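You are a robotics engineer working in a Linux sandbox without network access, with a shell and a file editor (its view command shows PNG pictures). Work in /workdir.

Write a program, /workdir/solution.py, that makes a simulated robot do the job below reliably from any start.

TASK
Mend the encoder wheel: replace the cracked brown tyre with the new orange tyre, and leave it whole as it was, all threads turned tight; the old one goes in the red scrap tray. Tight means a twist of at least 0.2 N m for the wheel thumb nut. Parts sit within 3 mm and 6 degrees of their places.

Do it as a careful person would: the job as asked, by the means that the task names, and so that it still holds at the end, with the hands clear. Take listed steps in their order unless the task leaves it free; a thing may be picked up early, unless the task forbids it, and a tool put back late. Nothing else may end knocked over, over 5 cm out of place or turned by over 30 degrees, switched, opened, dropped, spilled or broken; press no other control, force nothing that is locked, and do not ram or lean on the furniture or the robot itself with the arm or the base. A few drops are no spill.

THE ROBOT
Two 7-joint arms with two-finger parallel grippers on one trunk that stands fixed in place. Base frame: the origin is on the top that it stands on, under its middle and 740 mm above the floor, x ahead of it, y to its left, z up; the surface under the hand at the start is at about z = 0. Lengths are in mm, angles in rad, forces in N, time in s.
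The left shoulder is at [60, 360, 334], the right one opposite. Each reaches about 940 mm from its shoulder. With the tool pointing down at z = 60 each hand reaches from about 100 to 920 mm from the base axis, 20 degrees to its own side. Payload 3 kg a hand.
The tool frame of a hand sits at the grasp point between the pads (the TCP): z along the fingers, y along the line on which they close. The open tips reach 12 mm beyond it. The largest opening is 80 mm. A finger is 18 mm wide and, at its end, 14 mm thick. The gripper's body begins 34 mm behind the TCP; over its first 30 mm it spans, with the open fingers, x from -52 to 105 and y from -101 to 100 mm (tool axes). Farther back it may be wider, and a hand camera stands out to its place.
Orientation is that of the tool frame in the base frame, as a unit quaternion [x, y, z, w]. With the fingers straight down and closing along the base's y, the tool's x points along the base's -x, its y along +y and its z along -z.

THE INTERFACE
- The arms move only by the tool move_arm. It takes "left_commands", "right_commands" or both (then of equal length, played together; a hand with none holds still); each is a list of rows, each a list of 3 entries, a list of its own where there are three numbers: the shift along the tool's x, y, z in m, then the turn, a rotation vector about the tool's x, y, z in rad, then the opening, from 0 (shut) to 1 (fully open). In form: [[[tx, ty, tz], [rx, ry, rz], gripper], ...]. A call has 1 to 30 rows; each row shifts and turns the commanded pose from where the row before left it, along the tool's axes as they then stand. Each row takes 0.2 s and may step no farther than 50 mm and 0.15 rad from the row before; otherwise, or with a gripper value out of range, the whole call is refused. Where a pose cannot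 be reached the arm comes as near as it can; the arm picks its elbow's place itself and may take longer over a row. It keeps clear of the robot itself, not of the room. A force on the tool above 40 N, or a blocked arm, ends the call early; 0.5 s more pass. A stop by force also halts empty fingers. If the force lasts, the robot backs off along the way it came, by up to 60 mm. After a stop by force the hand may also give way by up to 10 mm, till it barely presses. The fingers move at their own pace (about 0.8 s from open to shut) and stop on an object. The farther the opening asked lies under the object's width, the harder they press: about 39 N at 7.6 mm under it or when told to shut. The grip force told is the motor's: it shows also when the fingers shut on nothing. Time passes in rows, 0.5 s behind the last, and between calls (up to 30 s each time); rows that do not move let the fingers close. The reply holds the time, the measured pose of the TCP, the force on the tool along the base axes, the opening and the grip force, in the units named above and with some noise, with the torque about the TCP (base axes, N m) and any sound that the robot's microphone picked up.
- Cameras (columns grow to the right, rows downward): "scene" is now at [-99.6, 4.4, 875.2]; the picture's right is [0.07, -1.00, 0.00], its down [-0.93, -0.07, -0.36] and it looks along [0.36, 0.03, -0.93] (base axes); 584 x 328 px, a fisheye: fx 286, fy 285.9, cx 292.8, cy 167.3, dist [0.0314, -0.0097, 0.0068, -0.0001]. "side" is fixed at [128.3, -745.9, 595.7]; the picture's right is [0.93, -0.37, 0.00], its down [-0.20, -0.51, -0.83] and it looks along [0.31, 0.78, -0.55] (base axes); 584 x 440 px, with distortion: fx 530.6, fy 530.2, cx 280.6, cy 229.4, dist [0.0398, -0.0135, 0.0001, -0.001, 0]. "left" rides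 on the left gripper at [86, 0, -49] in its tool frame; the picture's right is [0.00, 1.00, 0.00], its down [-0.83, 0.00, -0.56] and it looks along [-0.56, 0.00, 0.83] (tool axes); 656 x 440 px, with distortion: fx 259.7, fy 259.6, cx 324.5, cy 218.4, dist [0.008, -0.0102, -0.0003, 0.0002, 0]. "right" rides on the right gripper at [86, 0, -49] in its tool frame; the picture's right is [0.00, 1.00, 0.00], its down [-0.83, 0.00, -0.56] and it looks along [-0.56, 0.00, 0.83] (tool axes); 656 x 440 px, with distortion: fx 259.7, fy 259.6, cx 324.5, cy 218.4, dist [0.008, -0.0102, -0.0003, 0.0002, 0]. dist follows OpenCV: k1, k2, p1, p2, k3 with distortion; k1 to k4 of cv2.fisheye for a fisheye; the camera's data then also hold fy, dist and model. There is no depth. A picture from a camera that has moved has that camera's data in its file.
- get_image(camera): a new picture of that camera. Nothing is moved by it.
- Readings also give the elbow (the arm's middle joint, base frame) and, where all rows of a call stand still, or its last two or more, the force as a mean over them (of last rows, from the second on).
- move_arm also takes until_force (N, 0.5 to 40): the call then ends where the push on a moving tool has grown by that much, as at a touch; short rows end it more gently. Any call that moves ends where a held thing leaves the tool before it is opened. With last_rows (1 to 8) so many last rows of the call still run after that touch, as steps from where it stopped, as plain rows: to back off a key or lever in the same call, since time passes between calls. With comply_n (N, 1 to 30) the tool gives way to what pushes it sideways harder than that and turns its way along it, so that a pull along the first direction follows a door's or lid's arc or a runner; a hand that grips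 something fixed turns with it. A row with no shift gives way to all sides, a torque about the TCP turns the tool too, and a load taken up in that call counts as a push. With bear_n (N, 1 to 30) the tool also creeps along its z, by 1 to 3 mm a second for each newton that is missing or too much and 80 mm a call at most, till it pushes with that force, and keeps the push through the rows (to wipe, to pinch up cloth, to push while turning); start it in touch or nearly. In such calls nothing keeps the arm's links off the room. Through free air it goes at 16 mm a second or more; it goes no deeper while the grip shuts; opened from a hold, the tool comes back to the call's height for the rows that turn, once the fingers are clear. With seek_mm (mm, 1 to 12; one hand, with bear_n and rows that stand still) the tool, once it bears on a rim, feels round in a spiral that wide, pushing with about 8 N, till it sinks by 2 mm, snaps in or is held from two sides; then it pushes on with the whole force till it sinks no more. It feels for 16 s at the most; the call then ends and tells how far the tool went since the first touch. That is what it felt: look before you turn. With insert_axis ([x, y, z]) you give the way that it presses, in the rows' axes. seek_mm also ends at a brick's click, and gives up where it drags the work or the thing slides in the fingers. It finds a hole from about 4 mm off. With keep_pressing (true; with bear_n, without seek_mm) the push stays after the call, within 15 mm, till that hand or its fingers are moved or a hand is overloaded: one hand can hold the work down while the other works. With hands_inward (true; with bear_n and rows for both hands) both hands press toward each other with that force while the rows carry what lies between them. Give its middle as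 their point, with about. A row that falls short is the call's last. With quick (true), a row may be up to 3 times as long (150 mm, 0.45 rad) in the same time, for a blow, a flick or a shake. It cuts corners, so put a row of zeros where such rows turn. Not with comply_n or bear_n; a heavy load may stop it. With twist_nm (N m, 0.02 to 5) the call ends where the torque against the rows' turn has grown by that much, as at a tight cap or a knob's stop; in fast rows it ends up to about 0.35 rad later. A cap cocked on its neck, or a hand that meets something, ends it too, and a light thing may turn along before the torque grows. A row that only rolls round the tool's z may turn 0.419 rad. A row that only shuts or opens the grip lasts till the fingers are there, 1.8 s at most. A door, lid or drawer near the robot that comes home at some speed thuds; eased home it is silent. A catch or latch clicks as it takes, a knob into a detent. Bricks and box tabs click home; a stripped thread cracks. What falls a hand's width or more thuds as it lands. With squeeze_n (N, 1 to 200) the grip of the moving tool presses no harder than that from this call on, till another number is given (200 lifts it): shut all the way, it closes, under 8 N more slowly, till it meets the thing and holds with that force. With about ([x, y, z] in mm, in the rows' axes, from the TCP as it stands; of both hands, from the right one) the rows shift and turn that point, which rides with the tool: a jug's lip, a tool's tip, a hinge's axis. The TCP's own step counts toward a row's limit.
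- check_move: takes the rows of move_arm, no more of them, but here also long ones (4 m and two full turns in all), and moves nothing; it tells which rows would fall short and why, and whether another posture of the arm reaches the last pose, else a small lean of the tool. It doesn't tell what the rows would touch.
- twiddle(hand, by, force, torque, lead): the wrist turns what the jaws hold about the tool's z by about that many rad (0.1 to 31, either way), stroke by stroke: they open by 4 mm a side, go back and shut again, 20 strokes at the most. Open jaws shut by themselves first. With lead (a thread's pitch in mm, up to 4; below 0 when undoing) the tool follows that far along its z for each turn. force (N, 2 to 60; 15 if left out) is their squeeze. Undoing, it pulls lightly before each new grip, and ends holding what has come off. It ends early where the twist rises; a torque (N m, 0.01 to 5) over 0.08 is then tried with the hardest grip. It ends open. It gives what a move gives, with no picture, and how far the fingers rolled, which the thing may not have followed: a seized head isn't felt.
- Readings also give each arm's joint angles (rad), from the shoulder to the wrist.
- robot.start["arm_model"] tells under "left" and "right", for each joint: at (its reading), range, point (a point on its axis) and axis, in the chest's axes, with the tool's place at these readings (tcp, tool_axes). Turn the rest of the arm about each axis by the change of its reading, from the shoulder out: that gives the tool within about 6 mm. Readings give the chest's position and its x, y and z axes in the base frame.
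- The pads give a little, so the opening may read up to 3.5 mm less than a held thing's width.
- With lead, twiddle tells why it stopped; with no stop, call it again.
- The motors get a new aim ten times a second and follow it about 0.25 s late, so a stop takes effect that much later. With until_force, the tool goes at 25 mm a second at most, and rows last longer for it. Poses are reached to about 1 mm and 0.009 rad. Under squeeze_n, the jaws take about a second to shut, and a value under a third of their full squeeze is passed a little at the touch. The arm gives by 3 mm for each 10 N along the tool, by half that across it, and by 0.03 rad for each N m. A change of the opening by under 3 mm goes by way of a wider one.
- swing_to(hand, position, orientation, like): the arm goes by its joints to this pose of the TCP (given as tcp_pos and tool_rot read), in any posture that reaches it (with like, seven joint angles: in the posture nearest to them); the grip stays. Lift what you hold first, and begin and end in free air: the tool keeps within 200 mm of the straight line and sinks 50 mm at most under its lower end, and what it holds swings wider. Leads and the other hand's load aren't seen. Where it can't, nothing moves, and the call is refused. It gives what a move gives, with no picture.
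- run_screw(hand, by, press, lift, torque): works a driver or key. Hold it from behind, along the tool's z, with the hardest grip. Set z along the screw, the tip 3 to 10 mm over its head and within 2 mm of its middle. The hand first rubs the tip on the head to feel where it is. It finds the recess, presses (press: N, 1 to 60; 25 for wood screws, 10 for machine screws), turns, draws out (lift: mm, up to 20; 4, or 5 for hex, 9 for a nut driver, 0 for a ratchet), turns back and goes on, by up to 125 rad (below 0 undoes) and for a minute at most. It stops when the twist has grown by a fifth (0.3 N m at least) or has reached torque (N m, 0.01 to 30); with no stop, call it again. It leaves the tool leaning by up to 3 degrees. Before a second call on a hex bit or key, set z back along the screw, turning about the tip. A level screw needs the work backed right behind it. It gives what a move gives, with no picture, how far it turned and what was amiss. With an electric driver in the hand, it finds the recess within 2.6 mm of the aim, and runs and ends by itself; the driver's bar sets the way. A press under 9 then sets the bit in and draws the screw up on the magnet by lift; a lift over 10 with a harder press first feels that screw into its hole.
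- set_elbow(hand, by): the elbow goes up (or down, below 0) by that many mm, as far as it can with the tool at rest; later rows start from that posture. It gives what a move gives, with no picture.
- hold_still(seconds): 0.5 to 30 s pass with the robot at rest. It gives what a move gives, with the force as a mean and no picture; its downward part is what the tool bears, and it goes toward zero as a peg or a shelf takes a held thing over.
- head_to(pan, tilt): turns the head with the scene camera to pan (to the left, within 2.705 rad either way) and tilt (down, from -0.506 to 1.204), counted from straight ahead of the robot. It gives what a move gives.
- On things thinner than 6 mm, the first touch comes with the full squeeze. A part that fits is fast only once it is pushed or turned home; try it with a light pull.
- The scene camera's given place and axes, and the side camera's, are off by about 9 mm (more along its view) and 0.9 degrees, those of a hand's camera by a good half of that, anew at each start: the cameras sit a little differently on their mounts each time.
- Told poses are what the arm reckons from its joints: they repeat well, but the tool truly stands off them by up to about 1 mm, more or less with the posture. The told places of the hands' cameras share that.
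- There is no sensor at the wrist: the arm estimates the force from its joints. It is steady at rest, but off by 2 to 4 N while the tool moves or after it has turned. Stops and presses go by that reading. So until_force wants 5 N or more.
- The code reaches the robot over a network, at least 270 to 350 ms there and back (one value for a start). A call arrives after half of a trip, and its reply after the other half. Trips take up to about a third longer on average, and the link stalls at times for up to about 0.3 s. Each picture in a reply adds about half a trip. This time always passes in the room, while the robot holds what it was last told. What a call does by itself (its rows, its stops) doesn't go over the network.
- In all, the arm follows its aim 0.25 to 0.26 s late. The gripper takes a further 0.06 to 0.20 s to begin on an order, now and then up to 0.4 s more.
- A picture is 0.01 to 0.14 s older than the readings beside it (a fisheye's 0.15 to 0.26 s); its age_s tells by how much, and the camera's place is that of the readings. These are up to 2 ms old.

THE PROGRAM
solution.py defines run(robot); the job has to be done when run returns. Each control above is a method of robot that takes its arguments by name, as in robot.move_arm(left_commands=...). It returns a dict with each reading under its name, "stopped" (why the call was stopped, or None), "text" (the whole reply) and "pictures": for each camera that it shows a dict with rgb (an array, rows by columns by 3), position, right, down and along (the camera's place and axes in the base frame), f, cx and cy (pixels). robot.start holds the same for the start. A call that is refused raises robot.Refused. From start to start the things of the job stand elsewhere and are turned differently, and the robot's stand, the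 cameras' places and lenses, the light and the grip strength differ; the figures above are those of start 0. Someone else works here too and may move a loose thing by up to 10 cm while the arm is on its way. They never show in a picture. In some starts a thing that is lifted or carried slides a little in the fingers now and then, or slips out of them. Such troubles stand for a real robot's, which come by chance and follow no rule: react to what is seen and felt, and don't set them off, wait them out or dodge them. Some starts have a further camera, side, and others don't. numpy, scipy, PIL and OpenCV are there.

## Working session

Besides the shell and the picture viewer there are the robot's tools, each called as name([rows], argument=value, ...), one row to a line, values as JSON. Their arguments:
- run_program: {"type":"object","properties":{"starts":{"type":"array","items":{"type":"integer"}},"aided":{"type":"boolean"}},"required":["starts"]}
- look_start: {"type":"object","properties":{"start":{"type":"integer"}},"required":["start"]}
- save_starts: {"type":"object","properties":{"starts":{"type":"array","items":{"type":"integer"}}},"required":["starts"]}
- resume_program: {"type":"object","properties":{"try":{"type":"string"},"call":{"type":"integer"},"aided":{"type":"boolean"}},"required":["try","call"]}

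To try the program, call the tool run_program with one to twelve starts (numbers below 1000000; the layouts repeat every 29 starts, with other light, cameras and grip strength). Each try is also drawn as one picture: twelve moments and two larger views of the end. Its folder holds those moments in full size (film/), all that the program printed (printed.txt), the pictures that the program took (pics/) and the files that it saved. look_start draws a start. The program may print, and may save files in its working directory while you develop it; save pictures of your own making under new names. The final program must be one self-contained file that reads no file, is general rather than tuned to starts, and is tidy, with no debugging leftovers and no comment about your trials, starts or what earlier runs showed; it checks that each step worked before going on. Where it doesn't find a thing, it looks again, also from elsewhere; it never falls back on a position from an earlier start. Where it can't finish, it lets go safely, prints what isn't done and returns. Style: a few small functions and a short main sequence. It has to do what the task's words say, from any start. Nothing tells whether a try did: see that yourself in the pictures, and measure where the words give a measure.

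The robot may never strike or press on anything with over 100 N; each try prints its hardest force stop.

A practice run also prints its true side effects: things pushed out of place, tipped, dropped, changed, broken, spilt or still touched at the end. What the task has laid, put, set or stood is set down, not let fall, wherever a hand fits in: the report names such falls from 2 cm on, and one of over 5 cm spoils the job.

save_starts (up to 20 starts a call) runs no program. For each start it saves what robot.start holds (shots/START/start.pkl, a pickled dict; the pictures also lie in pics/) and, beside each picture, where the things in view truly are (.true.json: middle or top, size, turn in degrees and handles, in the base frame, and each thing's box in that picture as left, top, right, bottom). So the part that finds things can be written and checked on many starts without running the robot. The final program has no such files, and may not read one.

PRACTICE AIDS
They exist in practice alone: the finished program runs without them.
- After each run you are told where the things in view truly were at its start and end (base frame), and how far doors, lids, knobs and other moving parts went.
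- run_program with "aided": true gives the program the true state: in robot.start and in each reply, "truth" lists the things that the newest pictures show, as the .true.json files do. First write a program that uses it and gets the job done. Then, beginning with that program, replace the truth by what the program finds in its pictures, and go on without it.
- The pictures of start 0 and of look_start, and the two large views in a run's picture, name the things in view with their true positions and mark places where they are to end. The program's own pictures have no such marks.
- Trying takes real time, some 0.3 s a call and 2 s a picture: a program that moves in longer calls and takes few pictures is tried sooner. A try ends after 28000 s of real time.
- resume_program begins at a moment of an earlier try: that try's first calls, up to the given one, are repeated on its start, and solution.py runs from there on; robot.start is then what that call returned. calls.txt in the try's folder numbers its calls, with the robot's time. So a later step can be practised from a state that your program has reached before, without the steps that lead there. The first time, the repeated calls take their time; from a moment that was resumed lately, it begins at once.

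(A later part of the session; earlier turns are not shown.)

```bash
cd /workdir; ls; ls dev src; wc -l src/*; cat src/1_vision.py
```

```text
dev
log.txt
pics
runs
shots
solution.py
src
start0
dev:
a.png
b.png
base.py
build.sh
c.png
col.py
debug.py
e1.py
e2.py
e3.py
e4.py
e5.py
e6.py
e7.py
e8.py
e9.py
ed.py
fl.py
geo.py
lg.sh
list.py
m0.npy
mont.py
ov.py
pr.sh
t1.py
t2.py
t3.py
t4.py
t5.py
t6.py

src:
1_vision.py
2_hands.py
3_job.py
  341 src/1_vision.py
  224 src/2_hands.py
  337 src/3_job.py
  902 total
"""Change the tyre of the encoder wheel.

The scene camera finds things roughly. A hand camera, calibrated on the four bolts of the wheel's
base, measures each part by its rims, on the bench and in the fingers. Units: mm, rad, N, N m.
"""
from collections import namedtuple
from functools import cached_property
from itertools import product

import cv2
import numpy as np
from scipy import ndimage
from scipy.optimize import least_squares
from scipy.spatial.transform import Rotation

AHEAD, LEFT, UP = np.eye(3)
FLAT = np.array([1.0, 1.0, 0.0])

# drums: (radius, bottom, top) from the part's middle; the last drum is the one to grip.
# grip: height of the TCP over that drum's middle. seat: height of the part's middle on the wheel.
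# entry: height of the hub or stud that its bore goes over. least: quality of fit that counts as seen.
Part = namedtuple("Part", "name colour drums bore grip seat entry least")
NUT = Part("thumb nut", "steel", ((8.0, -7.5, -2.5), (13.2, -2.5, 7.5)), 4.0, 3.8, 105.5, 110.0, 0.35)
PLATE = Part("side plate", "blue", ((23.7, -7.0, -3.0), (14.75, -3.0, 7.0)), 4.3, 8.3, 91.0, 110.0, 0.28)
OLD_TYRE = Part("old tyre", "brown", ((27.5, -8.0, 8.0),), 17.0, 5.5, 76.0, 84.0, 0.16)
NEW_TYRE = Part("new tyre", "orange", ((27.5, -8.0, 8.0),), 17.0, 5.5, 76.0, 84.0, 0.28)
BOLTS = np.array([(x, y, 10.0) for x in (-32.0, 32.0) for y in (-62.0, 62.0)])
WASHER_RADIUS = 7.0
THREAD_PITCH, THREAD_LENGTH, TIGHT = 1.25, 7.5, 0.2
TRAY_SIZE = np.array([110.0, 130.0, 28.0])
MAT_COLOUR = np.float32([0.38, 0.47, 0.41])
PLAIN_BROWN = np.float32([0.24, 0.14, 0.05])

Lie = namedtuple("Lie", "centre axis")
Frame = namedtuple("Frame", "origin turn")


def yawed(angle):
    return Rotation.from_euler("z", angle)


def unit(vectors):
    return vectors / (np.linalg.norm(vectors, axis=-1, keepdims=True) + 1e-9)


def apart(a, b):
    """Level distance between points."""
    return np.linalg.norm((a - b)[..., :2], axis=-1)


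def grid(centre, half_x, half_y, cell):
    """Level grid of points round a centre."""
    x, y = np.mgrid[-half_x:half_x + cell / 2:cell, -half_y:half_y + cell / 2:cell]
    return centre + np.stack([x, y, 0 * x], axis=-1)


CELL = 2.0
BENCH = grid(np.array([240.0, 0.0, 0.0]), 300, 600, CELL)


# ---------------------------------------------------------------- pictures

def sample(image, pixels):
    """Values of an image at a table of pixels; zero outside it."""
    return cv2.remap(image, pixels.astype(np.float32), None, cv2.INTER_LINEAR)


def greenness(rgb):
    return 1 - (rgb[..., 0] + rgb[..., 2] + 0.04) / (2 * rgb[..., 1] + 0.04)


class View:
    """A picture, balanced on the green mat. mount corrects the camera's told place and axes."""

    def __init__(self, picture, mount):
        self.picture, self.blurs = picture, {}
        self.remount(mount)
        rgb = picture["rgb"].astype(np.float32) / 255
        soft = cv2.GaussianBlur(rgb, (0, 0), 3)
        green = greenness(soft)
        mat = soft[green > np.percentile(green, 90) - 0.04]
        self.rgb = rgb * MAT_COLOUR / np.median(mat, axis=0)

    def remount(self, mount):
        axes = np.column_stack([self.picture[key] for key in ("right", "down", "along")])
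        self.origin = self.picture["position"] + axes @ mount[:3]
        self.axes = axes @ Rotation.from_rotvec(mount[3:]).as_matrix()

    def project(self, points):
        lens, k = self.picture, self.picture.get("dist", np.zeros(5))
        local = (points - self.origin) @ self.axes
        depth = np.maximum(local[..., 2], 0.4 * np.hypot(local[..., 0], local[..., 1]) + 1e-6)
        x, y = local[..., 0] / depth, local[..., 1] / depth
        r2 = x * x + y * y + 1e-12
        if lens.get("model") == "fisheye":
            t2 = np.arctan(np.sqrt(r2)) ** 2
            gain = np.sqrt(t2 / r2) * (1 + t2 * (k[0] + t2 * (k[1] + t2 * (k[2] + t2 * k[3]))))
            u, v = x * gain, y * gain
        else:
            gain = 1 + r2 * (k[0] + r2 * (k[1] + r2 * k[4])) + 2 * (k[2] * y + k[3] * x)
            u, v = x * gain + k[3] * r2, y * gain + k[2] * r2
        return np.stack([lens["f"] * u + lens["cx"], lens.get("fy", lens["f"]) * v + lens["cy"]], -1)

    @cached_property
    def masks(self):
        soft = cv2.GaussianBlur(self.rgb, (0, 0), 0.7)
        hue, strength, value = cv2.split(cv2.cvtColor(soft, cv2.COLOR_RGB2HSV))
        green = greenness(cv2.GaussianBlur(self.rgb, (0, 0), 1.2))
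        orange = (hue > 15) & (hue < 36) & (strength > 0.55) & (value > 0.24)
        masks = {
            "mat": (green > 0.08) & (hue > 85) & (hue < 180) & (value > 0.15),
            "blue": (hue > 195) & (hue < 235) & (strength > 0.38) & (value > 0.17),
            "red": ((hue < 12) | (hue > 340)) & (strength > 0.35) & (value > 0.2),
            "orange": orange,
            "brown": (hue > 12) & (hue < 65) & (strength > 0.28) & ~orange,
            "steel": (green < 0.09) & (strength < 0.2) & (value > 0.3),
        }
        return {name: mask.astype(np.float32) for name, mask in masks.items()}

    def shows(self, colour, points):
        return sample(self.masks[colour], self.project(points))

    def blurred(self, colour, sigma):
        """The picture, without the old tyre's pattern and with a colour's mask as a fourth channel."""
        if (colour, sigma) not in self.blurs:
            plain = np.where(self.masks[colour][..., None] * (colour == "brown"), PLAIN_BROWN, self.rgb)
            self.blurs[colour, sigma] = cv2.GaussianBlur(np.dstack([plain, self.masks[colour]]), (0, 0), sigma)
        return self.blurs[colour, sigma]

    def outline(self, rings):
        """(pixels, their normals) of rings of points."""
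        pixels = self.project(rings)
        along = unit(np.roll(pixels, 1, axis=-2) - np.roll(pixels, -1, axis=-2))
        return pixels, along[..., ::-1] * (1, -1)


# ---------------------------------------------------------------- finding things

def spot_filter(image, inner, outer, margin):
    """How much a ring or disc stands out from a band round it; radii in cells."""
    size = int(outer + 2 * margin) + 1
    radius = np.hypot(*np.mgrid[-size:size + 1, -size:size + 1])
    spot = (radius >= inner) & (radius <= outer)
    band = (radius > outer + margin) & (radius <= outer + 2 * margin)
    return cv2.filter2D(image, -1, spot / spot.sum() - band / band.sum())


def likeness(view, part, points):
    """For a level grid of points: how much the colours there look like the part."""
    radius = max(drum[0] for drum in part.drums)
    return spot_filter(view.shows(part.colour, points), part.bore / CELL, radius / CELL, 8 / CELL)


def peaks(scores, points, least):
    """The points where the scores peak, best first."""
    top = (scores > least) & (scores == ndimage.maximum_filter(scores, 25))
    found = []
    for point in points[top][np.argsort(-scores[top])]:
        if all(apart(point, other) > 25 for other in found):
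            found.append(point)
    return found


def find_tray(view):
    """Frame of the red tray, with y along its long side, or None."""
    points = BENCH + TRAY_SIZE[2] * UP
    red = (view.shows("red", points) > 0.5).astype(np.uint8)
    outlines = cv2.findContours(cv2.morphologyEx(red, cv2.MORPH_OPEN, np.ones((3, 3))),
                                cv2.RETR_EXTERNAL, cv2.CHAIN_APPROX_SIMPLE)[0]
    for outline in sorted(outlines, key=cv2.contourArea, reverse=True)[:3]:
        corners = cv2.boxPoints(cv2.minAreaRect(outline))[:, ::-1] * CELL + points[0, 0, :2]
        sides = sorted(np.diff(corners[:3], axis=0), key=np.linalg.norm)
        if np.all(np.abs(np.linalg.norm(sides, axis=1) - TRAY_SIZE[:2]) < 25):
            return Frame(np.append(corners.mean(axis=0), 0), yawed(np.arctan2(-sides[1][0], sides[1][1])))
    return None


def washer_map(view, points, cell):
    """For a level grid of points: how much each looks like a bright washer on the dark base."""
    light = sample(view.rgb.min(axis=2), view.project(points))
    ground = ndimage.grey_opening(ndimage.gaussian_filter(light, 1 / cell), int(18 / cell))
    bright = np.clip((light / (ground + 0.03) - 1.3) / 0.7, 0, 1)
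    return spot_filter(bright, 0, WASHER_RADIUS / cell, 2 / cell)


def find_wheel(view):
    """Rough frame of the wheel's base, from its pattern of bolts and its blue plate, or None."""
    points = BENCH + BOLTS[0, 2] * UP
    washers = ndimage.gaussian_filter(ndimage.maximum_filter(washer_map(view, points, CELL), 4), 1)
    plate = ndimage.maximum_filter(likeness(view, PLATE, BENCH + PLATE.seat * UP), 9)
    cells = np.argwhere(plate > 0.15)
    best, frame = 0.25, None
    for yaw in np.radians(np.arange(-90, 90, 2)) if len(cells) else ():
        offsets = yawed(yaw).apply(BOLTS)[:, None, :2] / CELL
        scores = ndimage.map_coordinates(washers, (cells + offsets).T, order=1)
        scores = np.sort(scores, axis=1)[:, :3].mean(axis=1)
        if scores.max() > best:
            best, frame = scores.max(), Frame(BENCH[tuple(cells[scores.argmax()])], yawed(yaw))
    return frame


def find_bolts(view, wheel, within):
    """[(bolt in the base's frame, its pixel)] for the bolts seen within so many mm of their places."""
    found, cell = [], 0.25
    for bolt in BOLTS:
        place = wheel.origin + wheel.turn.apply(bolt)
        points = grid(place, within + 16, within + 16, cell)
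        scores = washer_map(view, points, cell) * (apart(points, place) < within + 2)
        if scores.max() > 0.6:
            weights = np.maximum(scores - 0.8 * scores.max(), 0)
            found.append((bolt, view.project(np.tensordot(weights, points) / weights.sum())))
    return found


def find_nut(view, wheel):
    """Like find_bolts, for the thumb nut on its seat: a mark near the camera."""
    seat = NUT.seat * UP
    lie, quality = fit_part(view, NUT, Lie(wheel.origin + seat, UP), (4 * AHEAD, 4 * LEFT), crowd=15)
    return [(seat, view.project(lie.centre))] if quality > NUT.least else []


def bolt_misses(view, wheel, bolts):
    return [miss for bolt, pixel in bolts
            for miss in view.project(wheel.origin + wheel.turn.apply(bolt)) - pixel]


def fit_mount(views, wheel, with_nut):
    """(mount of a hand camera, frame of the wheel) that explain the bolts in these views, or None."""
    def unpack(x):
        for view in views:
            view.remount(x[:6])
        return Frame(np.append(x[6:8], 0), yawed(x[8]))

    def misses(x):
        frame = unpack(x)
        pixels = [miss for view, bolts in zip(views, seen) for miss in bolt_misses(view, frame, bolts)]
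        return np.r_[pixels, x[:3] / 40, x[3:6] / 0.05]

    x = np.r_[np.zeros(6), wheel.origin[:2], wheel.turn.as_rotvec()[2]]
    for within in (16, 6, 2):
        seen = [find_bolts(view, unpack(x), within) for view in views]
        if sum(map(len, seen)) < 2 * len(views):
            return None
        if with_nut and within < 8:
            seen = [bolts + 3 * find_nut(view, unpack(x)) for view, bolts in zip(views, seen)]
        result = least_squares(misses, x, loss="soft_l1", f_scale=0.3, x_scale="jac")
        x = result.x
    return (x[:6], unpack(x)) if np.median(np.abs(result.fun)) < 0.5 else None


def wheel_in(view, wheel):
    """Where the wheel's axis stands by this view's bolts, which cancels the error of the arm's posture."""
    bolts = find_bolts(view, wheel, 3)

    def misses(shift):
        return np.r_[bolt_misses(view, Frame(wheel.origin + shift, wheel.turn), bolts), 0.3 * shift]

    return wheel.origin + least_squares(misses, np.zeros(3), loss="soft_l1", f_scale=0.3).x


def rims(view, part, centres, axes, count):
    """For many guesses of how a part lies: (a ring on its face, [(a rim, which of its points show)])."""
    eye = view.origin - centres
    height = np.sum(eye * axes, axis=1, keepdims=True)
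    toward = unit(eye - height * axes)
    reach = np.sum(eye * toward, axis=1, keepdims=True)
    angles = np.linspace(0, 2 * np.pi, count, endpoint=False)
    cos, sin = np.cos(angles), np.sin(angles)
    spokes = cos[:, None] * toward[:, None] + sin[:, None] * np.cross(axes, toward)[:, None]

    def ring(radius, level):
        return (centres + level * axes)[:, None] + radius * spokes

    bore = ring(part.bore, np.where(height > 0, part.drums[-1][2], part.drums[0][1]))
    found = [(bore, np.ones(bore.shape[:2], bool))]
    for drum, (end, facing) in product(part.drums, ((1, -1), (2, 1))):
        radius, level = drum[0], drum[end]
        seen = (facing * (height - level) > 0) | (reach * cos > radius)
        for other in set(part.drums) - {drum}:
            for cut in np.linspace(other[1] + 0.1, other[2] - 0.1, 3):
                t = (cut - level) / (height - level + 1e-6)
                passing = np.hypot((1 - t) * radius * cos + t * reach, (1 - t) * radius * sin)
                seen &= (t < 0) | (passing > other[0])
        found.append((ring(radius, level), seen))
    radius, bottom, top = part.drums[-1]
    return ring(0.4 * part.bore + 0.6 * radius, np.where(height > 0, top, bottom)), found


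def agreement(view, part, centres, axes):
    """For many guesses: from 0 to 1, how well the part's colour fills its face and ends at its rims."""
    face, edges = rims(view, part, centres, axes, 32)
    total = 0
    for ring, seen in edges:
        pixels, normals = view.outline(ring)
        a, b = (sample(view.blurred(part.colour, 1.2), pixels + side * normals) for side in (2, -2))
        step = np.linalg.norm((a - b)[..., :3], axis=-1)
        total += np.sum(seen * step / (step + 0.15) * np.minimum(0.3 + np.maximum(a, b)[..., 3], 1), axis=1)
    filled = np.minimum(0.4 + view.shows(part.colour, face).mean(axis=1), 1)
    return filled * total / sum(seen.sum(axis=1) for _, seen in edges)


def sharpen(view, part, lies, x):
    """Improve the numbers x of a lie till its rims run along the nearest edges."""
    offsets = np.arange(-3, 3.01, 0.1)

    def rings(x):
        return map(np.vstack, zip(*rims(view, part, *lies(x[None]), 90)[1]))

    def misses(x):
        off = np.sum((view.project(next(rings(x)))[seen] - pixels) * normals, axis=1) - edge
        return np.r_[weight * off, 0.3 * x]

    for reach in (2.5, 1.5, 1.5):
        points, seen = rings(x)
        pixels, normals = (values[seen] for values in view.outline(points))
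        a, b = (sample(view.blurred(part.colour, 0.7), pixels[:, None] + (offsets[:, None] + side) * normals[:, None])
                for side in (0.5, -0.5))
        steps = ndimage.gaussian_filter1d(np.linalg.norm((a - b)[..., :3], axis=-1), 4)
        steps *= (steps > np.roll(steps, 1, 1)) & (steps > np.roll(steps, -1, 1)) & (np.abs(offsets) < 2.9)
        steps *= np.exp(-(offsets / reach) ** 2 / 2)
        edge, weight = offsets[steps.argmax(axis=1)], np.minimum(steps.max(axis=1) / 0.04, 1)
        x = least_squares(misses, x, loss="cauchy", f_scale=0.3 * reach, xtol=1e-3).x
    return x


def fit_part(view, part, guess, shifts, tilts=(), crowd=50):
    """(lie, quality) of the part, searched by evolution within the given shifts and tilts of a guess."""
    moves = np.array([np.r_[s, 0, 0, 0] for s in shifts] + [np.r_[0, 0, 0, t] for t in tilts])

    def lies(x):
        return guess.centre + x @ moves[:, :3], Rotation.from_rotvec(x @ moves[:, 3:]).apply(guess.axis)

    rng = np.random.default_rng(0)
    x = rng.uniform(-1, 1, (20 * crowd, len(moves))) * rng.uniform(0.2, 1, (20 * crowd, 1))
    scores = agreement(view, part, *lies(x))
    for _ in range(8 * len(moves)):
        best = np.argsort(-scores)[:crowd]
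        a, b, c = x[rng.choice(best, (3, 2 * crowd))]
        fresh = np.clip(a + rng.uniform(0.2, 0.8, (2 * crowd, 1)) * (b - c), -1, 1)
        x, scores = np.vstack([x[best], fresh]), np.r_[scores[best], agreement(view, part, *lies(fresh))]
    return Lie(*lies(sharpen(view, part, lies, x[scores.argmax()]))), scores.max()
```

```bash
cd /workdir; cat src/2_hands.py
```

```text
# ---------------------------------------------------------------- the hands

TRAVEL_HEIGHT = 150.0
REACH = (280.0, 780.0)
WRIST_MIDDLE = -0.785


class Trouble(Exception):
    """A step did not work out."""


def pointing_down(yaw, pitch=0.0):
    return Rotation.from_euler("yz", (np.pi + pitch, yaw))


def heading(turn):
    x, y, _ = turn.apply(LEFT)
    return np.arctan2(-x, y)


def wrapped(angle):
    return (angle + np.pi) % (2 * np.pi) - np.pi


def raised(pose, by):
    return Frame(pose.origin + by * UP, pose.turn)


def at_height(pose, height):
    return raised(pose, height - pose.origin[2])


class Hand:
    """One arm with its gripper and camera. load is (part, its lie in the tool's frame) or None."""

    def __init__(self, robot, side):
        self.robot, self.side = robot, side
        self.sign = 1 if side == "left" else -1
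        self.shoulder = np.array([60.0, 360.0 * self.sign, 0.0])
        self.mount, self.load, self.opening = None, None, 80.0
        self.read(robot.start)

    def read(self, reply):
        self.pose = Frame(np.array(reply[f"{self.side}_tcp_pos"]), Rotation.from_quat(reply[f"{self.side}_tool_rot"]))
        self.width = reply[f"{self.side}_gripper_width"]
        self.wrist = reply[f"{self.side}_joint angles"][6] - WRIST_MIDDLE
        if self.load and self.width < grip_width(self.load[0]) / 2:
            name, self.load = self.load[0].name, None
            raise Trouble(f"the {name} slipped out of the fingers")
        return reply.get("stopped")

    def look(self):
        picture = self.robot.get_image(camera=self.side)["pictures"][self.side]
        return View(picture, np.zeros(6) if self.mount is None else self.mount)

    def polar(self, point):
        x, y, z = point - self.shoulder
        return np.array([np.hypot(x, y), np.arctan2(y, x), z])

    def margin(self, point):
        """How far a point lies inside the ring that this hand reaches from above."""
        distance = apart(point, self.shoulder)
        return np.minimum(distance - REACH[0], REACH[1] - distance)

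    def strain(self, pose):
        """Zero for a pose that the arm takes with ease, more the nearer it comes to its limits."""
        wrist = pose.origin - 210 * pose.turn.apply(UP)
        roll = wrapped(self.sign * (heading(pose.turn) - self.polar(wrist)[1]) - WRIST_MIDDLE)
        return 100 * max(abs(roll) - 2.4, 0) + max(-self.margin(wrist), 0)

    def rows(self, goal, step):
        """Rows that swing round the shoulder to a pose and keep the wrist within its range."""
        start, turn = self.polar(self.pose.origin), self.pose.turn
        way = self.polar(goal.origin) - start
        wrist = wrapped(self.wrist + self.sign * (heading(goal.turn) - heading(turn) - way[1]))
        spin = self.sign * (wrist - self.wrist) + way[1]
        lean = ((yawed(spin) * turn).inv() * goal.turn).as_rotvec()
        count = max(np.linalg.norm(goal.origin - self.pose.origin) / step, (abs(spin) + np.linalg.norm(lean)) / 0.13)
        t = np.linspace(0, 1, int(count) + 2)[:, None]
        radius, bearing, height = (start + t * way).T
        points = np.column_stack([radius * np.cos(bearing), radius * np.sin(bearing), height])
        turns = Rotation.from_rotvec(t * spin * UP) * turn * Rotation.from_rotvec(t * lean)
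        shifts = turns[:-1].inv().apply(np.diff(points, axis=0)) / 1000
        rolls = (turns[:-1].inv() * turns[1:]).as_rotvec()
        return [[shift.tolist(), roll.tolist(), self.opening / 80] for shift, roll in zip(shifts, rolls)]

    def play(self, rows, **options):
        """Play rows; returns why they were stopped, or None."""
        for first in range(0, len(rows), 30):
            stopped = self.read(self.robot.move_arm(**{f"{self.side}_commands": rows[first:first + 30]}, **options))
            if stopped:
                return stopped
        return None

    def go(self, goal, step=30.0):
        """Move through free air and make sure of arriving."""
        for _ in range(3):
            stopped = self.play(self.rows(goal, step))
            miss = np.linalg.norm(goal.origin - self.pose.origin) + 60 * (goal.turn.inv() * self.pose.turn).magnitude()
            if stopped or miss < 2.5:
                break
        if stopped or miss > 6:
            raise Trouble(f"the {self.side} hand did not get to {goal.origin.round()}: {stopped or 'out of reach'}")

    def feel(self, goal, step, force=7):
        """Move slowly till the tool touches something; returns how many mm were left."""
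        self.play(self.rows(goal, step), until_force=force)
        return self.pose.origin[2] - goal.origin[2]

    def rise(self, height=TRAVEL_HEIGHT):
        if self.pose.origin[2] < height - 3:
            self.go(at_height(self.pose, height), step=12 if self.load else 30)

    def travel(self, goal):
        """Up, across and down to a pose."""
        if apart(goal.origin, self.pose.origin) > 10 or (goal.turn.inv() * self.pose.turn).magnitude() > 0.1:
            height = max(TRAVEL_HEIGHT, goal.origin[2], self.pose.origin[2])
            self.rise(height)
            self.go(at_height(goal, height))
        if np.linalg.norm(goal.origin - self.pose.origin) > 2:
            self.go(goal)

    def jaws(self, opening, squeeze=200):
        self.opening, self.load = min(opening, 80.0), None
        self.play([[[0, 0, 0], [0, 0, 0], self.opening / 80]], squeeze_n=squeeze)

    def roll(self, angle, step, **options):
        """Turn about the fingers' own axis, clockwise from behind; returns why it stopped, or None."""
        count = int(abs(angle) / step) + 1
        return self.play([[[0, 0, 0], [0, 0, angle / count], self.opening / 80]] * count, **options)

    def park(self):
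        self.travel(Frame(np.array([300.0, 620.0 * self.sign, 450.0]), pointing_down(0)))


# ---------------------------------------------------------------- keeping clear

def grip_width(part):
    return 2 * part.drums[-1][0]


def column(x, y, radius, top):
    """Points that fill an upright cylinder."""
    rings = product(np.arange(radius, 0, -25), np.linspace(0, 2 * np.pi, 32), np.arange(top, 0, -20))
    return np.array([(x + r * np.cos(angle), y + r * np.sin(angle), z) for r, angle, z in rings])


ROBOT_BODY = np.vstack([column(60, 360, 85, 400), column(60, -360, 85, 400), column(0, 0, 55, 400)])
WHEEL_BODY = np.vstack([column(0, 0, 28, 88), column(0, 0, 14, 112), column(50, 0, 12, 82),
                        column(0, 34, 14, 34), column(0, -34, 14, 34), grid(8 * UP, 45, 75, 7.5).reshape(-1, 3)])


def depth_in(mask):
    return CELL * ndimage.distance_transform_edt(ndimage.uniform_filter(mask * 1.0, 5) > 0.45)


def obstacles(view, wheel, centre, spare):
    """Points of what stands round a place, but for a radius to spare. Broad things count as tall."""
    tower = wheel.origin + wheel.turn.apply(WHEEL_BODY)
    others = cv2.fillConvexPoly(1 - view.masks["mat"], cv2.convexHull(view.project(tower).astype(np.int32)), 0)
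    points = grid(centre * FLAT, 160, 160, CELL)
    covered, tray = sample(others, view.project(points)) > 0.5, view.shows("red", points) > 0.5
    heights = np.where(tray, TRAY_SIZE[2], 1.5 * depth_in(covered & ~tray & (apart(points, centre) > spare)))
    seen = (points + np.maximum(heights, 12)[..., None] * UP)[::3, ::3][heights[::3, ::3] > 0]
    return np.vstack([ROBOT_BODY, tower, seen[apart(seen, centre) > spare]])


def clearance(pose, opening, points):
    """Least gap between the hand at a pose and these points or the bench; below zero they overlap."""
    gap = opening / 2
    boxes = np.array([((-9, gap, -34), (9, gap + 18, 12)), ((-9, -gap - 18, -34), (9, -gap, 12)),
                      ((-52, -101, -110), (52, 101, -34)), ((0, -35, -110), (115, 35, -34)),
                      ((-55, -55, -300), (55, 55, -110))])
    local = pose.turn.inv().apply(points[apart(points, pose.origin) < 260] - pose.origin)[:, None]
    gaps = np.maximum(boxes[:, 0] - local, local - boxes[:, 1]).max(axis=-1)
    corners = pose.origin + pose.turn.apply([(115, 0, -34), (-52, 0, -34)])
    return gaps.min(initial=corners[:, 2].min())


def best_pose(hand, choices, opening, points):
    """Of (cost, pose) choices, the cheap one that is clear of the points and within easy reach."""
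    def badness(choice):
        return choice[0] + hand.strain(choice[1]) - min(clearance(choice[1], opening, points), 20)

    return min(choices, key=badness)[1]


YAWS = np.radians(np.arange(-180, 180, 10))


def vantage(hand, place, height=TRAVEL_HEIGHT, yaw=0.0):
    """A pose from which the hand's camera sees a place."""
    spots = grid(place * FLAT + height * UP, 80, 80, 40).reshape(-1, 3)
    choices = [(0.15 * apart(spot, place) + 3 * abs(extra), Frame(spot, pointing_down(yaw + extra)))
               for spot, extra in product(spots, YAWS[::3])]
    return best_pose(hand, choices, 80, ROBOT_BODY)


def grip_pose(part, lie, turn):
    _, bottom, top = part.drums[-1]
    point = lie.centre + (bottom + top) / 2 * lie.axis - part.grip * turn.apply(UP)
    lowest = 1.2 - turn.apply([(9, 0, 12), (-9, 0, 12)])[:, 2].min()
    return at_height(Frame(point, turn), max(point[2], lowest))


def grip_choices(part, lie):
    for yaw, pitch in product(YAWS, (0, -0.25, 0.4, 0.75)):
        turn = pointing_down(yaw, pitch)
        yield 2 * abs(yaw) + 45 * abs(pitch) + 80 * abs(turn.apply(LEFT) @ lie.axis), grip_pose(part, lie, turn)


def free_spot(view, hand, wheel):
    """A place on the bare mat, near the wheel and with room all round."""
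    points = grid(wheel.origin, 220, 300, CELL)
    room = CELL * ndimage.distance_transform_edt(depth_in(view.shows("mat", points) < 0.5) == 0)
    distance = apart(points, wheel.origin)
    scores = np.minimum(room, 80) - 0.2 * np.abs(distance - 140) + np.minimum(hand.margin(points) - 10, 0)
    scores -= np.maximum(points[..., 0] - wheel.origin[0] - 30, 0)
    best = np.unravel_index(scores.argmax(), scores.shape)
    if room[best] < 30:
        raise Trouble("no free spot on the mat")
    return points[best]
```

```bash
cd /workdir; cat src/3_job.py; cat dev/debug.py; cat dev/build.sh dev/lg.sh
```

```text
# ---------------------------------------------------------------- the steps

STROKE, SQUEEZE, RATE = 3.8, 20, 0.2


def tilt(lie):
    return np.arccos(np.clip(lie.axis[2], -1, 1))


def lie_near(view, part, guess, within=8.0, tilted=0.25):
    """How the part lies, if the view shows it near a guess; else None."""
    sideways = np.linalg.svd(guess.axis[None])[2][1:]
    lie, quality = fit_part(view, part, guess, within * np.eye(3), tilted * sideways)
    return lie if quality > part.least else None


def loose_lie(view, part):
    """How the part lies, if the view shows it anywhere near by; else None."""
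    points = grid(view.origin * FLAT + 14 * UP, 260, 260, CELL)
    on_mat = depth_in(view.shows("mat", points) < 0.5) < 65
    found = (lie_near(view, part, Lie(peak - 4 * UP, UP), 12, 0.5)
             for peak in peaks(likeness(view, part, points) * on_mat, points, 0.3)[:4])
    return next(filter(None, found), None)


def lie_in_hand(hand):
    """(how the held part lies, the view that shows it); parts may slide in the fingers."""
    (part, known), (origin, turn), view = hand.load, hand.pose, hand.look()
    guess = Lie(origin + turn.apply(known.centre * (1, 0, 1)), turn.apply(known.axis))
    shifts, tilts = turn.apply(np.diag([10, 1.5, 8])), turn.apply([(0.08, 0, 0), (0, 0.6, 0)])
    lie, quality = fit_part(view, part, guess, shifts, tilts)
    if quality < 0.6 * part.least:
        raise Trouble(f"the {part.name} is not seen in the fingers")
    hand.load = part, Lie(turn.inv().apply(lie.centre - origin), turn.inv().apply(lie.axis))
    return lie, view


def carrying_pose(hand, centre, yaw):
    """The pose that holds the load level, with its middle at a point."""
    known = hand.load[1]
    pitch = np.arctan2(known.axis[0], -known.axis[2])
    turn = pointing_down(yaw, pitch if abs(pitch) > 0.04 else 0.0)
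    return Frame(centre - turn.apply(known.centre), turn)


def let_go(hand):
    """Take the push off what the hand has set down, open, and draw back."""
    hand.go(raised(hand.pose, 0.7))
    hand.jaws(hand.width + 16)
    hand.go(raised(hand.pose, 35), step=10)


class Job:
    """What is known of the bench, and the steps that work on it."""

    def __init__(self, robot):
        self.robot = robot
        self.hands = [Hand(robot, "right"), Hand(robot, "left")]
        self.hand = self.wheel = self.tray = None
        self.scene_error = np.zeros(3)
        self.places = {}

    def scene_views(self):
        """Views of the whole bench, with the hands out of the way."""
        for hand in self.hands:
            hand.park()
        self.hand = None
        for pan in (0.0, 0.6, -0.6):
            self.robot.head_to(pan=pan, tilt=1.2)
            self.robot.hold_still(seconds=0.5)
            yield View(self.robot.get_image(camera="scene")["pictures"]["scene"], np.zeros(6))

    def survey(self):
        for view in self.scene_views():
            self.wheel, tray = find_wheel(view), find_tray(view)
            tyres = peaks(likeness(view, NEW_TYRE, BENCH + 12 * UP), BENCH, 0.25)
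            if self.wheel and tray and tyres:
                break
        else:
            raise Trouble("the wheel, the tray and the new tyre are not all in sight")
        rough = self.wheel.origin
        self.hands.sort(key=lambda hand: -hand.margin(np.array([rough, tyres[0]])).min())
        self.use()
        self.scene_error = rough - self.wheel.origin
        self.tray = Frame(tray.origin - self.scene_error, tray.turn)
        self.places = {part: self.seat(part).centre for part in (NUT, PLATE, OLD_TYRE)}
        self.places[NEW_TYRE] = tyres[0] - self.scene_error

    def seat(self, part):
        return Lie(self.wheel.origin + part.seat * UP, UP)

    def over_wheel(self, height, yaw=0.0, ahead=0.0):
        return Frame(self.wheel.origin + height * UP + ahead * AHEAD, self.wheel.turn * pointing_down(yaw))

    def use(self, *points):
        """Bring in the hand that best reaches the wheel and these points, and park the other."""
        def ease(hand):
            return min(hand.margin(np.array([self.wheel.origin, *points])).min(), 5), hand is self.hands[0]

        hand = max(self.hands, key=ease)
        if hand is not self.hand:
            if self.hand:
                self.hand.park()
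            self.hand = hand
            hand.travel(self.over_wheel(250, ahead=30))
        if hand.mount is None:
            self.calibrate(hand)
        return hand

    def calibrate(self, hand):
        """Measure the wheel's place and the mount of the hand's camera from several sides."""
        hand.travel(self.over_wheel(250, ahead=30))
        views = [hand.look()]
        if not self.places:
            self.wheel = find_wheel(views[0]) or self.wheel
        for height, yaw, ahead in ((230, 2.4, 30), (150, 3.0, 0), (170, 0.7, 30), (190, 0, 50), (135, 0, 0)):
            hand.go(self.over_wheel(height, -hand.sign * yaw, ahead))
            views.append(hand.look())
        result = fit_mount(views, self.wheel, with_nut=not self.places)
        if not result:
            raise Trouble("the bolts of the wheel's base are not seen")
        hand.mount, self.wheel = result

    def glance(self, part, place, height, yaw):
        """(lie, view) of the part, seen from right above it, if it shows from above a place."""
        for _ in range(3):
            hand = self.use(place)
            hand.travel(vantage(hand, place, height, yaw))
            view = hand.look()
            on_wheel = apart(place, self.wheel.origin) < 40 and lie_near(view, part, self.seat(part), 12, 0.3)
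            lie = on_wheel or loose_lie(view, part)
            if not lie or (apart(lie.centre, place) < 30 and height == TRAVEL_HEIGHT):
                return lie and (lie, view)
            place, height = lie.centre, TRAVEL_HEIGHT
        return None

    def lookouts(self, part):
        """Places, heights and headings from which to look for a part, likeliest first."""
        yield self.places[part], TRAVEL_HEIGHT, 0.0
        for yaw in (0.0, np.pi):
            yield self.places[part], 250.0, yaw
        for view in self.scene_views():
            for peak in peaks(likeness(view, part, BENCH + 12 * UP), BENCH, 0.3)[:3]:
                yield peak - self.scene_error, TRAVEL_HEIGHT, 0.0

    def find(self, part):
        for lookout in self.lookouts(part):
            found = self.glance(part, *lookout)
            if found:
                self.places[part] = found[0].centre
                return found
        raise Trouble(f"the {part.name} is nowhere to be seen")

    def pick_up(self, part):
        lie, view = self.find(part)
        hand = self.use(lie.centre, self.tray.origin) if part is OLD_TYRE else self.hand
        opening, on_wheel = min(grip_width(part) + 20, 80), apart(lie.centre, self.wheel.origin) < 20
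        turn = self.over_wheel(0).turn
        if not on_wheel:
            around = obstacles(view, self.wheel, lie.centre, part.drums[0][0] + 14)
            turn = best_pose(hand, grip_choices(part, lie), opening, around).turn
        hand.jaws(opening)
        hand.travel(raised(grip_pose(part, lie, turn), 40))
        for height in (18, 0):
            lie = lie_near(hand.look(), part, lie)
            if not lie:
                raise Trouble(f"the {part.name} has moved")
            if np.linalg.norm(lie.centre - self.seat(part).centre) < 3.5:
                lie = self.seat(part)
            if hand.feel(raised(grip_pose(part, lie, turn), height), step=4) > 3:
                raise Trouble(f"the fingers met something on their way to the {part.name}")
        if part is NUT and on_wheel:
            self.unscrew()
        hand.jaws(0)
        if abs(hand.width - grip_width(part)) > 4:
            raise Trouble(f"the fingers did not close round the {part.name}")
        held = grip_pose(part, lie, turn)
        hand.load = part, Lie(turn.inv().apply(lie.centre - held.origin), turn.inv().apply(lie.axis))
        hand.go(raised(hand.pose, 20), step=4)
        hand.rise()

    def nut_gap(self):
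        """How far the nut stands above its seat."""
        guess = Lie(self.seat(NUT).centre + 6 * UP, UP)
        lie, quality = fit_part(self.hand.look(), NUT, guess, np.diag([1.0, 1.0, 10]), crowd=20)
        if quality < NUT.least:
            raise Trouble("the thumb nut is not on the stud")
        return lie.centre[2] - NUT.seat

    def regrip_nut(self, direction):
        """Open, wind the wrist back for a stroke, and set the jaws round the nut; returns the nut's gap."""
        hand = self.hand
        hand.jaws(grip_width(NUT) + 16)
        hand.roll(hand.sign * hand.wrist - direction * STROKE / 2, 0.4)
        gap = self.nut_gap()
        hand.go(grip_pose(NUT, Lie(self.seat(NUT).centre + gap * UP, UP), pointing_down(heading(hand.pose.turn))))
        return gap

    def unscrew(self):
        hand = self.hand
        for _ in range(25):
            gap = self.regrip_nut(-1)
            hand.jaws(0, 200 if gap < 1 else SQUEEZE)
            hand.roll(-STROKE, RATE, twist_nm=1.0 if gap < 1 else 0.3)
            if gap > THREAD_LENGTH - 1.5:
                hand.jaws(0)
                start = hand.pose
                if hand.feel(raised(start, 8), step=1.5, force=12) > -1.5 and self.nut_gap() > THREAD_LENGTH + 3:
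                    return
                hand.go(start)
        raise Trouble("the thumb nut does not come off")

    def tighten(self):
        hand, stops = self.hand, 0
        for _ in range(25):
            gap = self.regrip_nut(1)
            hand.jaws(0, 200 if gap < 1.5 else SQUEEZE)
            stopped = hand.roll(STROKE, 0.13 if gap < 1.5 else RATE, twist_nm=2 * TIGHT)
            stops = stops + 1 if stopped and gap < 1.5 else 0
            if stops == 2:
                return hand.jaws(grip_width(NUT) + 16)
        raise Trouble("the thumb nut does not come tight")

    def set_down(self, spot, yaws=YAWS):
        """Lower the load till it touches, let go, and see that it lies there."""
        hand, part = self.hand, self.hand.load[0]
        view = lie_in_hand(hand)[1]
        centre = spot - part.drums[0][1] * UP
        choices = [(2 * abs(yaw), carrying_pose(hand, centre, yaw)) for yaw in yaws]
        yaw = heading(best_pose(hand, choices, hand.width + 16, obstacles(view, self.wheel, spot, 0)).turn)
        hand.travel(carrying_pose(hand, centre + 40 * UP, yaw))
        lie_in_hand(hand)
        hand.feel(carrying_pose(hand, centre + 8 * UP, yaw), step=5)
        if hand.feel(carrying_pose(hand, centre - 3 * UP, yaw), step=1.2) > 10:
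            raise Trouble(f"something is in the way of the {part.name}")
        let_go(hand)
        self.places[part] = centre
        lie = lie_near(hand.look(), part, Lie(centre, UP))
        if not lie:
            raise Trouble(f"the {part.name} does not lie where it was put")

    def put_aside(self):
        self.hand.travel(self.over_wheel(TRAVEL_HEIGHT))
        self.set_down(free_spot(self.hand.look(), self.hand, self.wheel))

    def scrap(self):
        hand = self.hand
        for height, yaw in ((TRAVEL_HEIGHT, 0.0), (250.0, 0.0), (250.0, np.pi)):
            hand.travel(vantage(hand, self.tray.origin, height, yaw))
            tray = find_tray(hand.look())
            if tray:
                self.tray = tray
                return self.set_down(tray.origin + 4 * UP, wrapped(heading(tray.turn) + np.array([0, np.pi])))
        raise Trouble("the tray is not where it was")

    def line_up(self, height, offset):
        """Steer the load's middle over the wheel's axis, by pictures that show both."""
        hand, yaw = self.hand, heading(self.wheel.turn)
        for _ in range(5):
            lie, view = lie_in_hand(hand)
            aim = wheel_in(view, self.wheel) * FLAT + height * UP + offset
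            if apart(lie.centre, aim) < 0.55 and abs(lie.centre[2] - height) < 1.5 and tilt(lie) < 0.08:
                return
            hand.go(carrying_pose(hand, aim, yaw), step=4)

    def put_on(self):
        """Lower the load over the hub or stud till it sits, and let go."""
        hand, part = self.hand, self.hand.load[0]
        rest = part.seat + (THREAD_LENGTH if part is NUT else 0)
        above = part.entry - part.drums[0][1] + 3
        hand.travel(Frame(self.over_wheel(TRAVEL_HEIGHT).origin, carrying_pose(hand, UP, heading(self.wheel.turn)).turn))
        for offset in np.array([0 * UP, 0 * UP, AHEAD, -AHEAD, LEFT, -LEFT, 2 * AHEAD, -2 * AHEAD]):
            self.line_up(above, offset)
            start = hand.pose
            depth = (start.origin + start.turn.apply(hand.load[1].centre))[2] - rest
            if hand.feel(raised(start, -depth - 3), step=1) < 3 + 2:
                break
            hand.go(start, step=4)
        else:
            raise Trouble(f"the {part.name} does not go on")
        let_go(hand)
        self.places[part] = self.wheel.origin + rest * UP
        lie = lie_near(hand.look(), part, Lie(self.places[part], UP))
        if not lie or np.linalg.norm(lie.centre - self.places[part]) > 3.5 or tilt(lie) > 0.12:
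            raise Trouble(f"the {part.name} does not sit on the wheel")

    def screw_on(self):
        self.put_on()
        self.tighten()

    def empty_hand(self):
        """After a trouble: put down what is still held, and draw the open hand back."""
        hand = self.hand
        if hand and hand.load:
            try:
                self.put_aside()
            except Trouble as trouble:
                print(f"Trouble: {trouble}")
        if hand and not hand.load:
            hand.jaws(max(hand.width + 10, 45))
            hand.rise()

    def carry(self, part, put):
        """Pick a part up and put it somewhere, beginning again after a trouble."""
        for _ in range(6):
            try:
                self.pick_up(part)
                return put()
            except Trouble as trouble:
                print(f"Trouble: {trouble}")
                if self.hand and self.hand.width < 5:
                    self.places[part] = self.hand.pose.origin
                self.empty_hand()
        raise Trouble(f"too many troubles with the {part.name}")


def run(robot):
    job = Job(robot)
    steps = [
        ("find the things", job.survey),
        ("unscrew the thumb nut", lambda: job.carry(NUT, job.put_aside)),
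        ("take off the side plate", lambda: job.carry(PLATE, job.put_aside)),
        ("put the old tyre in the tray", lambda: job.carry(OLD_TYRE, job.scrap)),
        ("put on the new tyre", lambda: job.carry(NEW_TYRE, job.put_on)),
        ("put back the side plate", lambda: job.carry(PLATE, job.put_on)),
        ("screw the thumb nut tight", lambda: job.carry(NUT, job.screw_on)),
        ("move the hands clear", lambda: job.hand.rise(250)),
    ]
    for done, (_, step) in enumerate(steps):
        try:
            step()
        except (Trouble, robot.Refused) as trouble:
            print(f"Stopped: {trouble}. Not done: " + "; ".join(name for name, _ in steps[done:]))
            return
    print("The wheel has its new tyre, the nut is tight, and the old tyre is in the tray.")


# ================= development logging =================
import pickle as _pk, time as _time, traceback as _tb, sys as _sys
np.set_printoptions(suppress=True, precision=2, linewidth=200)
_N = {'thumb nut':'wheel thumb nut','side plate':'blue side plate','old tyre':'cracked brown tyre','new tyre':'new orange tyre'}
_S = {'truth': [], 'n': 0, 'clock': 0, 'fits': []}
_LOG = open('log.txt', 'w')
def _log(*a):
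    _LOG.write('%d %.0f ' % (_S['n'], _S['clock']) + ' '.join(str(x) for x in a) + '\n'); _LOG.flush()
import builtins as _b
def print(*a):
    _log('PRINT', *a); _b.print(_S['n'], *a)
class _R:
    def __init__(s, r): s.r = r; s.start = r.start; s.Refused = r.Refused
    def __getattr__(s, k):
        f = getattr(s.r, k)
        def g(**a):
            _S['n'] += 1
            rep = f(**a)
            _S['clock'] = rep.get('clock', _S['clock'])
            if k == 'get_image':
                _S['truth'] = rep.get('truth') or []; _S['pic'] = _S['n']
                for p in rep['pictures'].values(): p['_n'] = _S['n']; p['_cam'] = a['camera']; p['_truth'] = _S['truth']
                _log('pic', a['camera'])
            elif k == 'check_move': _log(k, rep['text'][:200])
            else:
                side = a.get('hand') or ('left' if 'left_commands' in a else 'right')
                R = Rotation.from_quat(rep[side + '_tool_rot'])
                extra = [l for l in rep['text'].split('\n') if not l.startswith(('left', 'right', 'chest', 'head', 'clock', 'mean'))]
                _log(k, side[0], len(a.get(side + '_commands', [])), {x: y for x, y in a.items() if 'comm' not in x and x != 'hand'} or '', rep[side + '_tcp_pos'], 'yaw %.2f' % heading(R), R.apply(UP)[:2], 'w', rep[side + '_gripper_width'], 'g', rep[side + '_grip_force'], 'F', rep[side + '_contact_force'], 'Tz', rep[side + '_torque'][2], 'j', np.array(rep[side + '_joint angles'])[[0,2,3,5,6]], *extra)
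            return rep
        return g
_fit_part = fit_part
def fit_part(views, part, guess, *a, **k):
    lie, q = _fit_part(views, part, guess, *a, **k)
    v = views[-1] if isinstance(views, list) else views
    t = [t for t in v.picture['_truth'] if t['name'] == _N[part.name]]
    who = _sys._getframe(1).f_code.co_name + '<' + _sys._getframe(2).f_code.co_name
    _log('FIT', who, part.name, lie.centre, np.degrees(np.arcsin(lie.axis[:2])).round(), 'up' if lie.axis[2] > 0 else 'DOWN', 'q %.2f' % q, *(('TRUE', t[0]['centre'], t[0]['tilt'], t[0]['yaw'], 'err', (lie.centre - t[0]['centre']).round(1)) if t else ()))
    _S['fits'].append(dict(n=v.picture['_n'], cam=v.picture['_cam'], origin=v.origin, axes=v.axes, part=part.name, who=who, guess=tuple(guess), args=a, lie=tuple(lie), q=q, truth=t and t[0]))
    return lie, q
_fit_mount = fit_mount
def fit_mount(views, wheel, **k):
    r = _fit_mount(views, wheel, **k)
    _log('MOUNT', [v.picture['_n'] for v in views], wheel.origin, *((r[0][:3], r[0][3:] * 1000, r[1].origin, heading(r[1].turn), [len(find_bolts(v, r[1], 2)) for v in views], np.std(np.concatenate([bolt_misses(v, r[1], find_bolts(v, r[1], 2)) for v in views]))) if r else ('FAILED',)))
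    _S.setdefault('mounts', []).append(dict(n=[v.picture['_n'] for v in views], cam=views[0].picture['_cam'], mount=r and r[0], wheel=r and r[1].origin, yaw=r and heading(r[1].turn)))
    return r
_wheel_in = wheel_in
def wheel_in(view, wheel):
    r = _wheel_in(view, wheel); _log('AXIS', r); return r
_find_tray = find_tray
def find_tray(view):
    r = _find_tray(view); _log('TRAY', r and (r.origin, heading(r.turn)), [(t['centre'], t['yaw']) for t in view.picture['_truth'] if t['name'] == 'red scrap tray']); return r
_best_pose = best_pose
def best_pose(hand, choices, opening, points):
    t = _time.process_time(); r = _best_pose(hand, choices, opening, points)
    _log('POSE', _sys._getframe(1).f_code.co_name, hand.side, r.origin, 'yaw %.2f' % heading(r.turn), r.turn.apply(UP), 'clear %.0f strain %.0f cpu %.1f' % (clearance(r, opening, points), hand.strain(r), _time.process_time() - t)); return r
def _wrap(name):
    f = getattr(Job, name)
    def g(self, *a, **k):
        _log('>>>', name, *[x.name for x in a if isinstance(x, Part)]); return f(self, *a, **k)
    setattr(Job, name, g)
for _k in [k for k in vars(Job) if not k.startswith('_') and k not in ('seat', 'over_wheel', 'use')]: _wrap(_k)
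_run = run
def run(robot):
    global SQUEEZE, RATE
    h = int(robot.start['left_tcp_pos'][0] * 10); SQUEEZE = (12, 22, 200)[h % 3]; RATE = (0.15, 0.3)[h // 3 % 2]; print('variant', SQUEEZE, RATE)
    try:
        _run(_R(robot))
    except Exception:
        print(_tb.format_exc())
    _pk.dump({k: _S.get(k) for k in ('fits', 'mounts')}, open('fits.pkl', 'wb'))
#!/bin/bash
cd /workdir; cat src/[0-9]*.py "$@" > solution.py; python3 -c "import solution"; wc -l solution.py
#!/bin/bash
# lg.sh run from to [pattern]
sed -e 's/stops so far: \([0-9]*\), the hardest at/S\1/' -e "s/{'by': //; s/'force': //; s/'torque': //; s/'lead': //; s/{'until_force': /uf/; s/{'squeeze_n': /sq/; s/move_arm/mv/; s/(right hand)//; s/(left hand)//; s/the force on the tool changed by.*/touch/; s/; the commanded pose is now the measured one//; s/\.0,/,/g; s/\.0\]/]/g; s/  */ /g" /workdir/runs/$1/log.txt | grep -v " pic " | awk -v a=$2 -v b=$3 '$1>=a && $1<=b' | grep -E "${4:-.}" | cut -c1-${W:-190}
```

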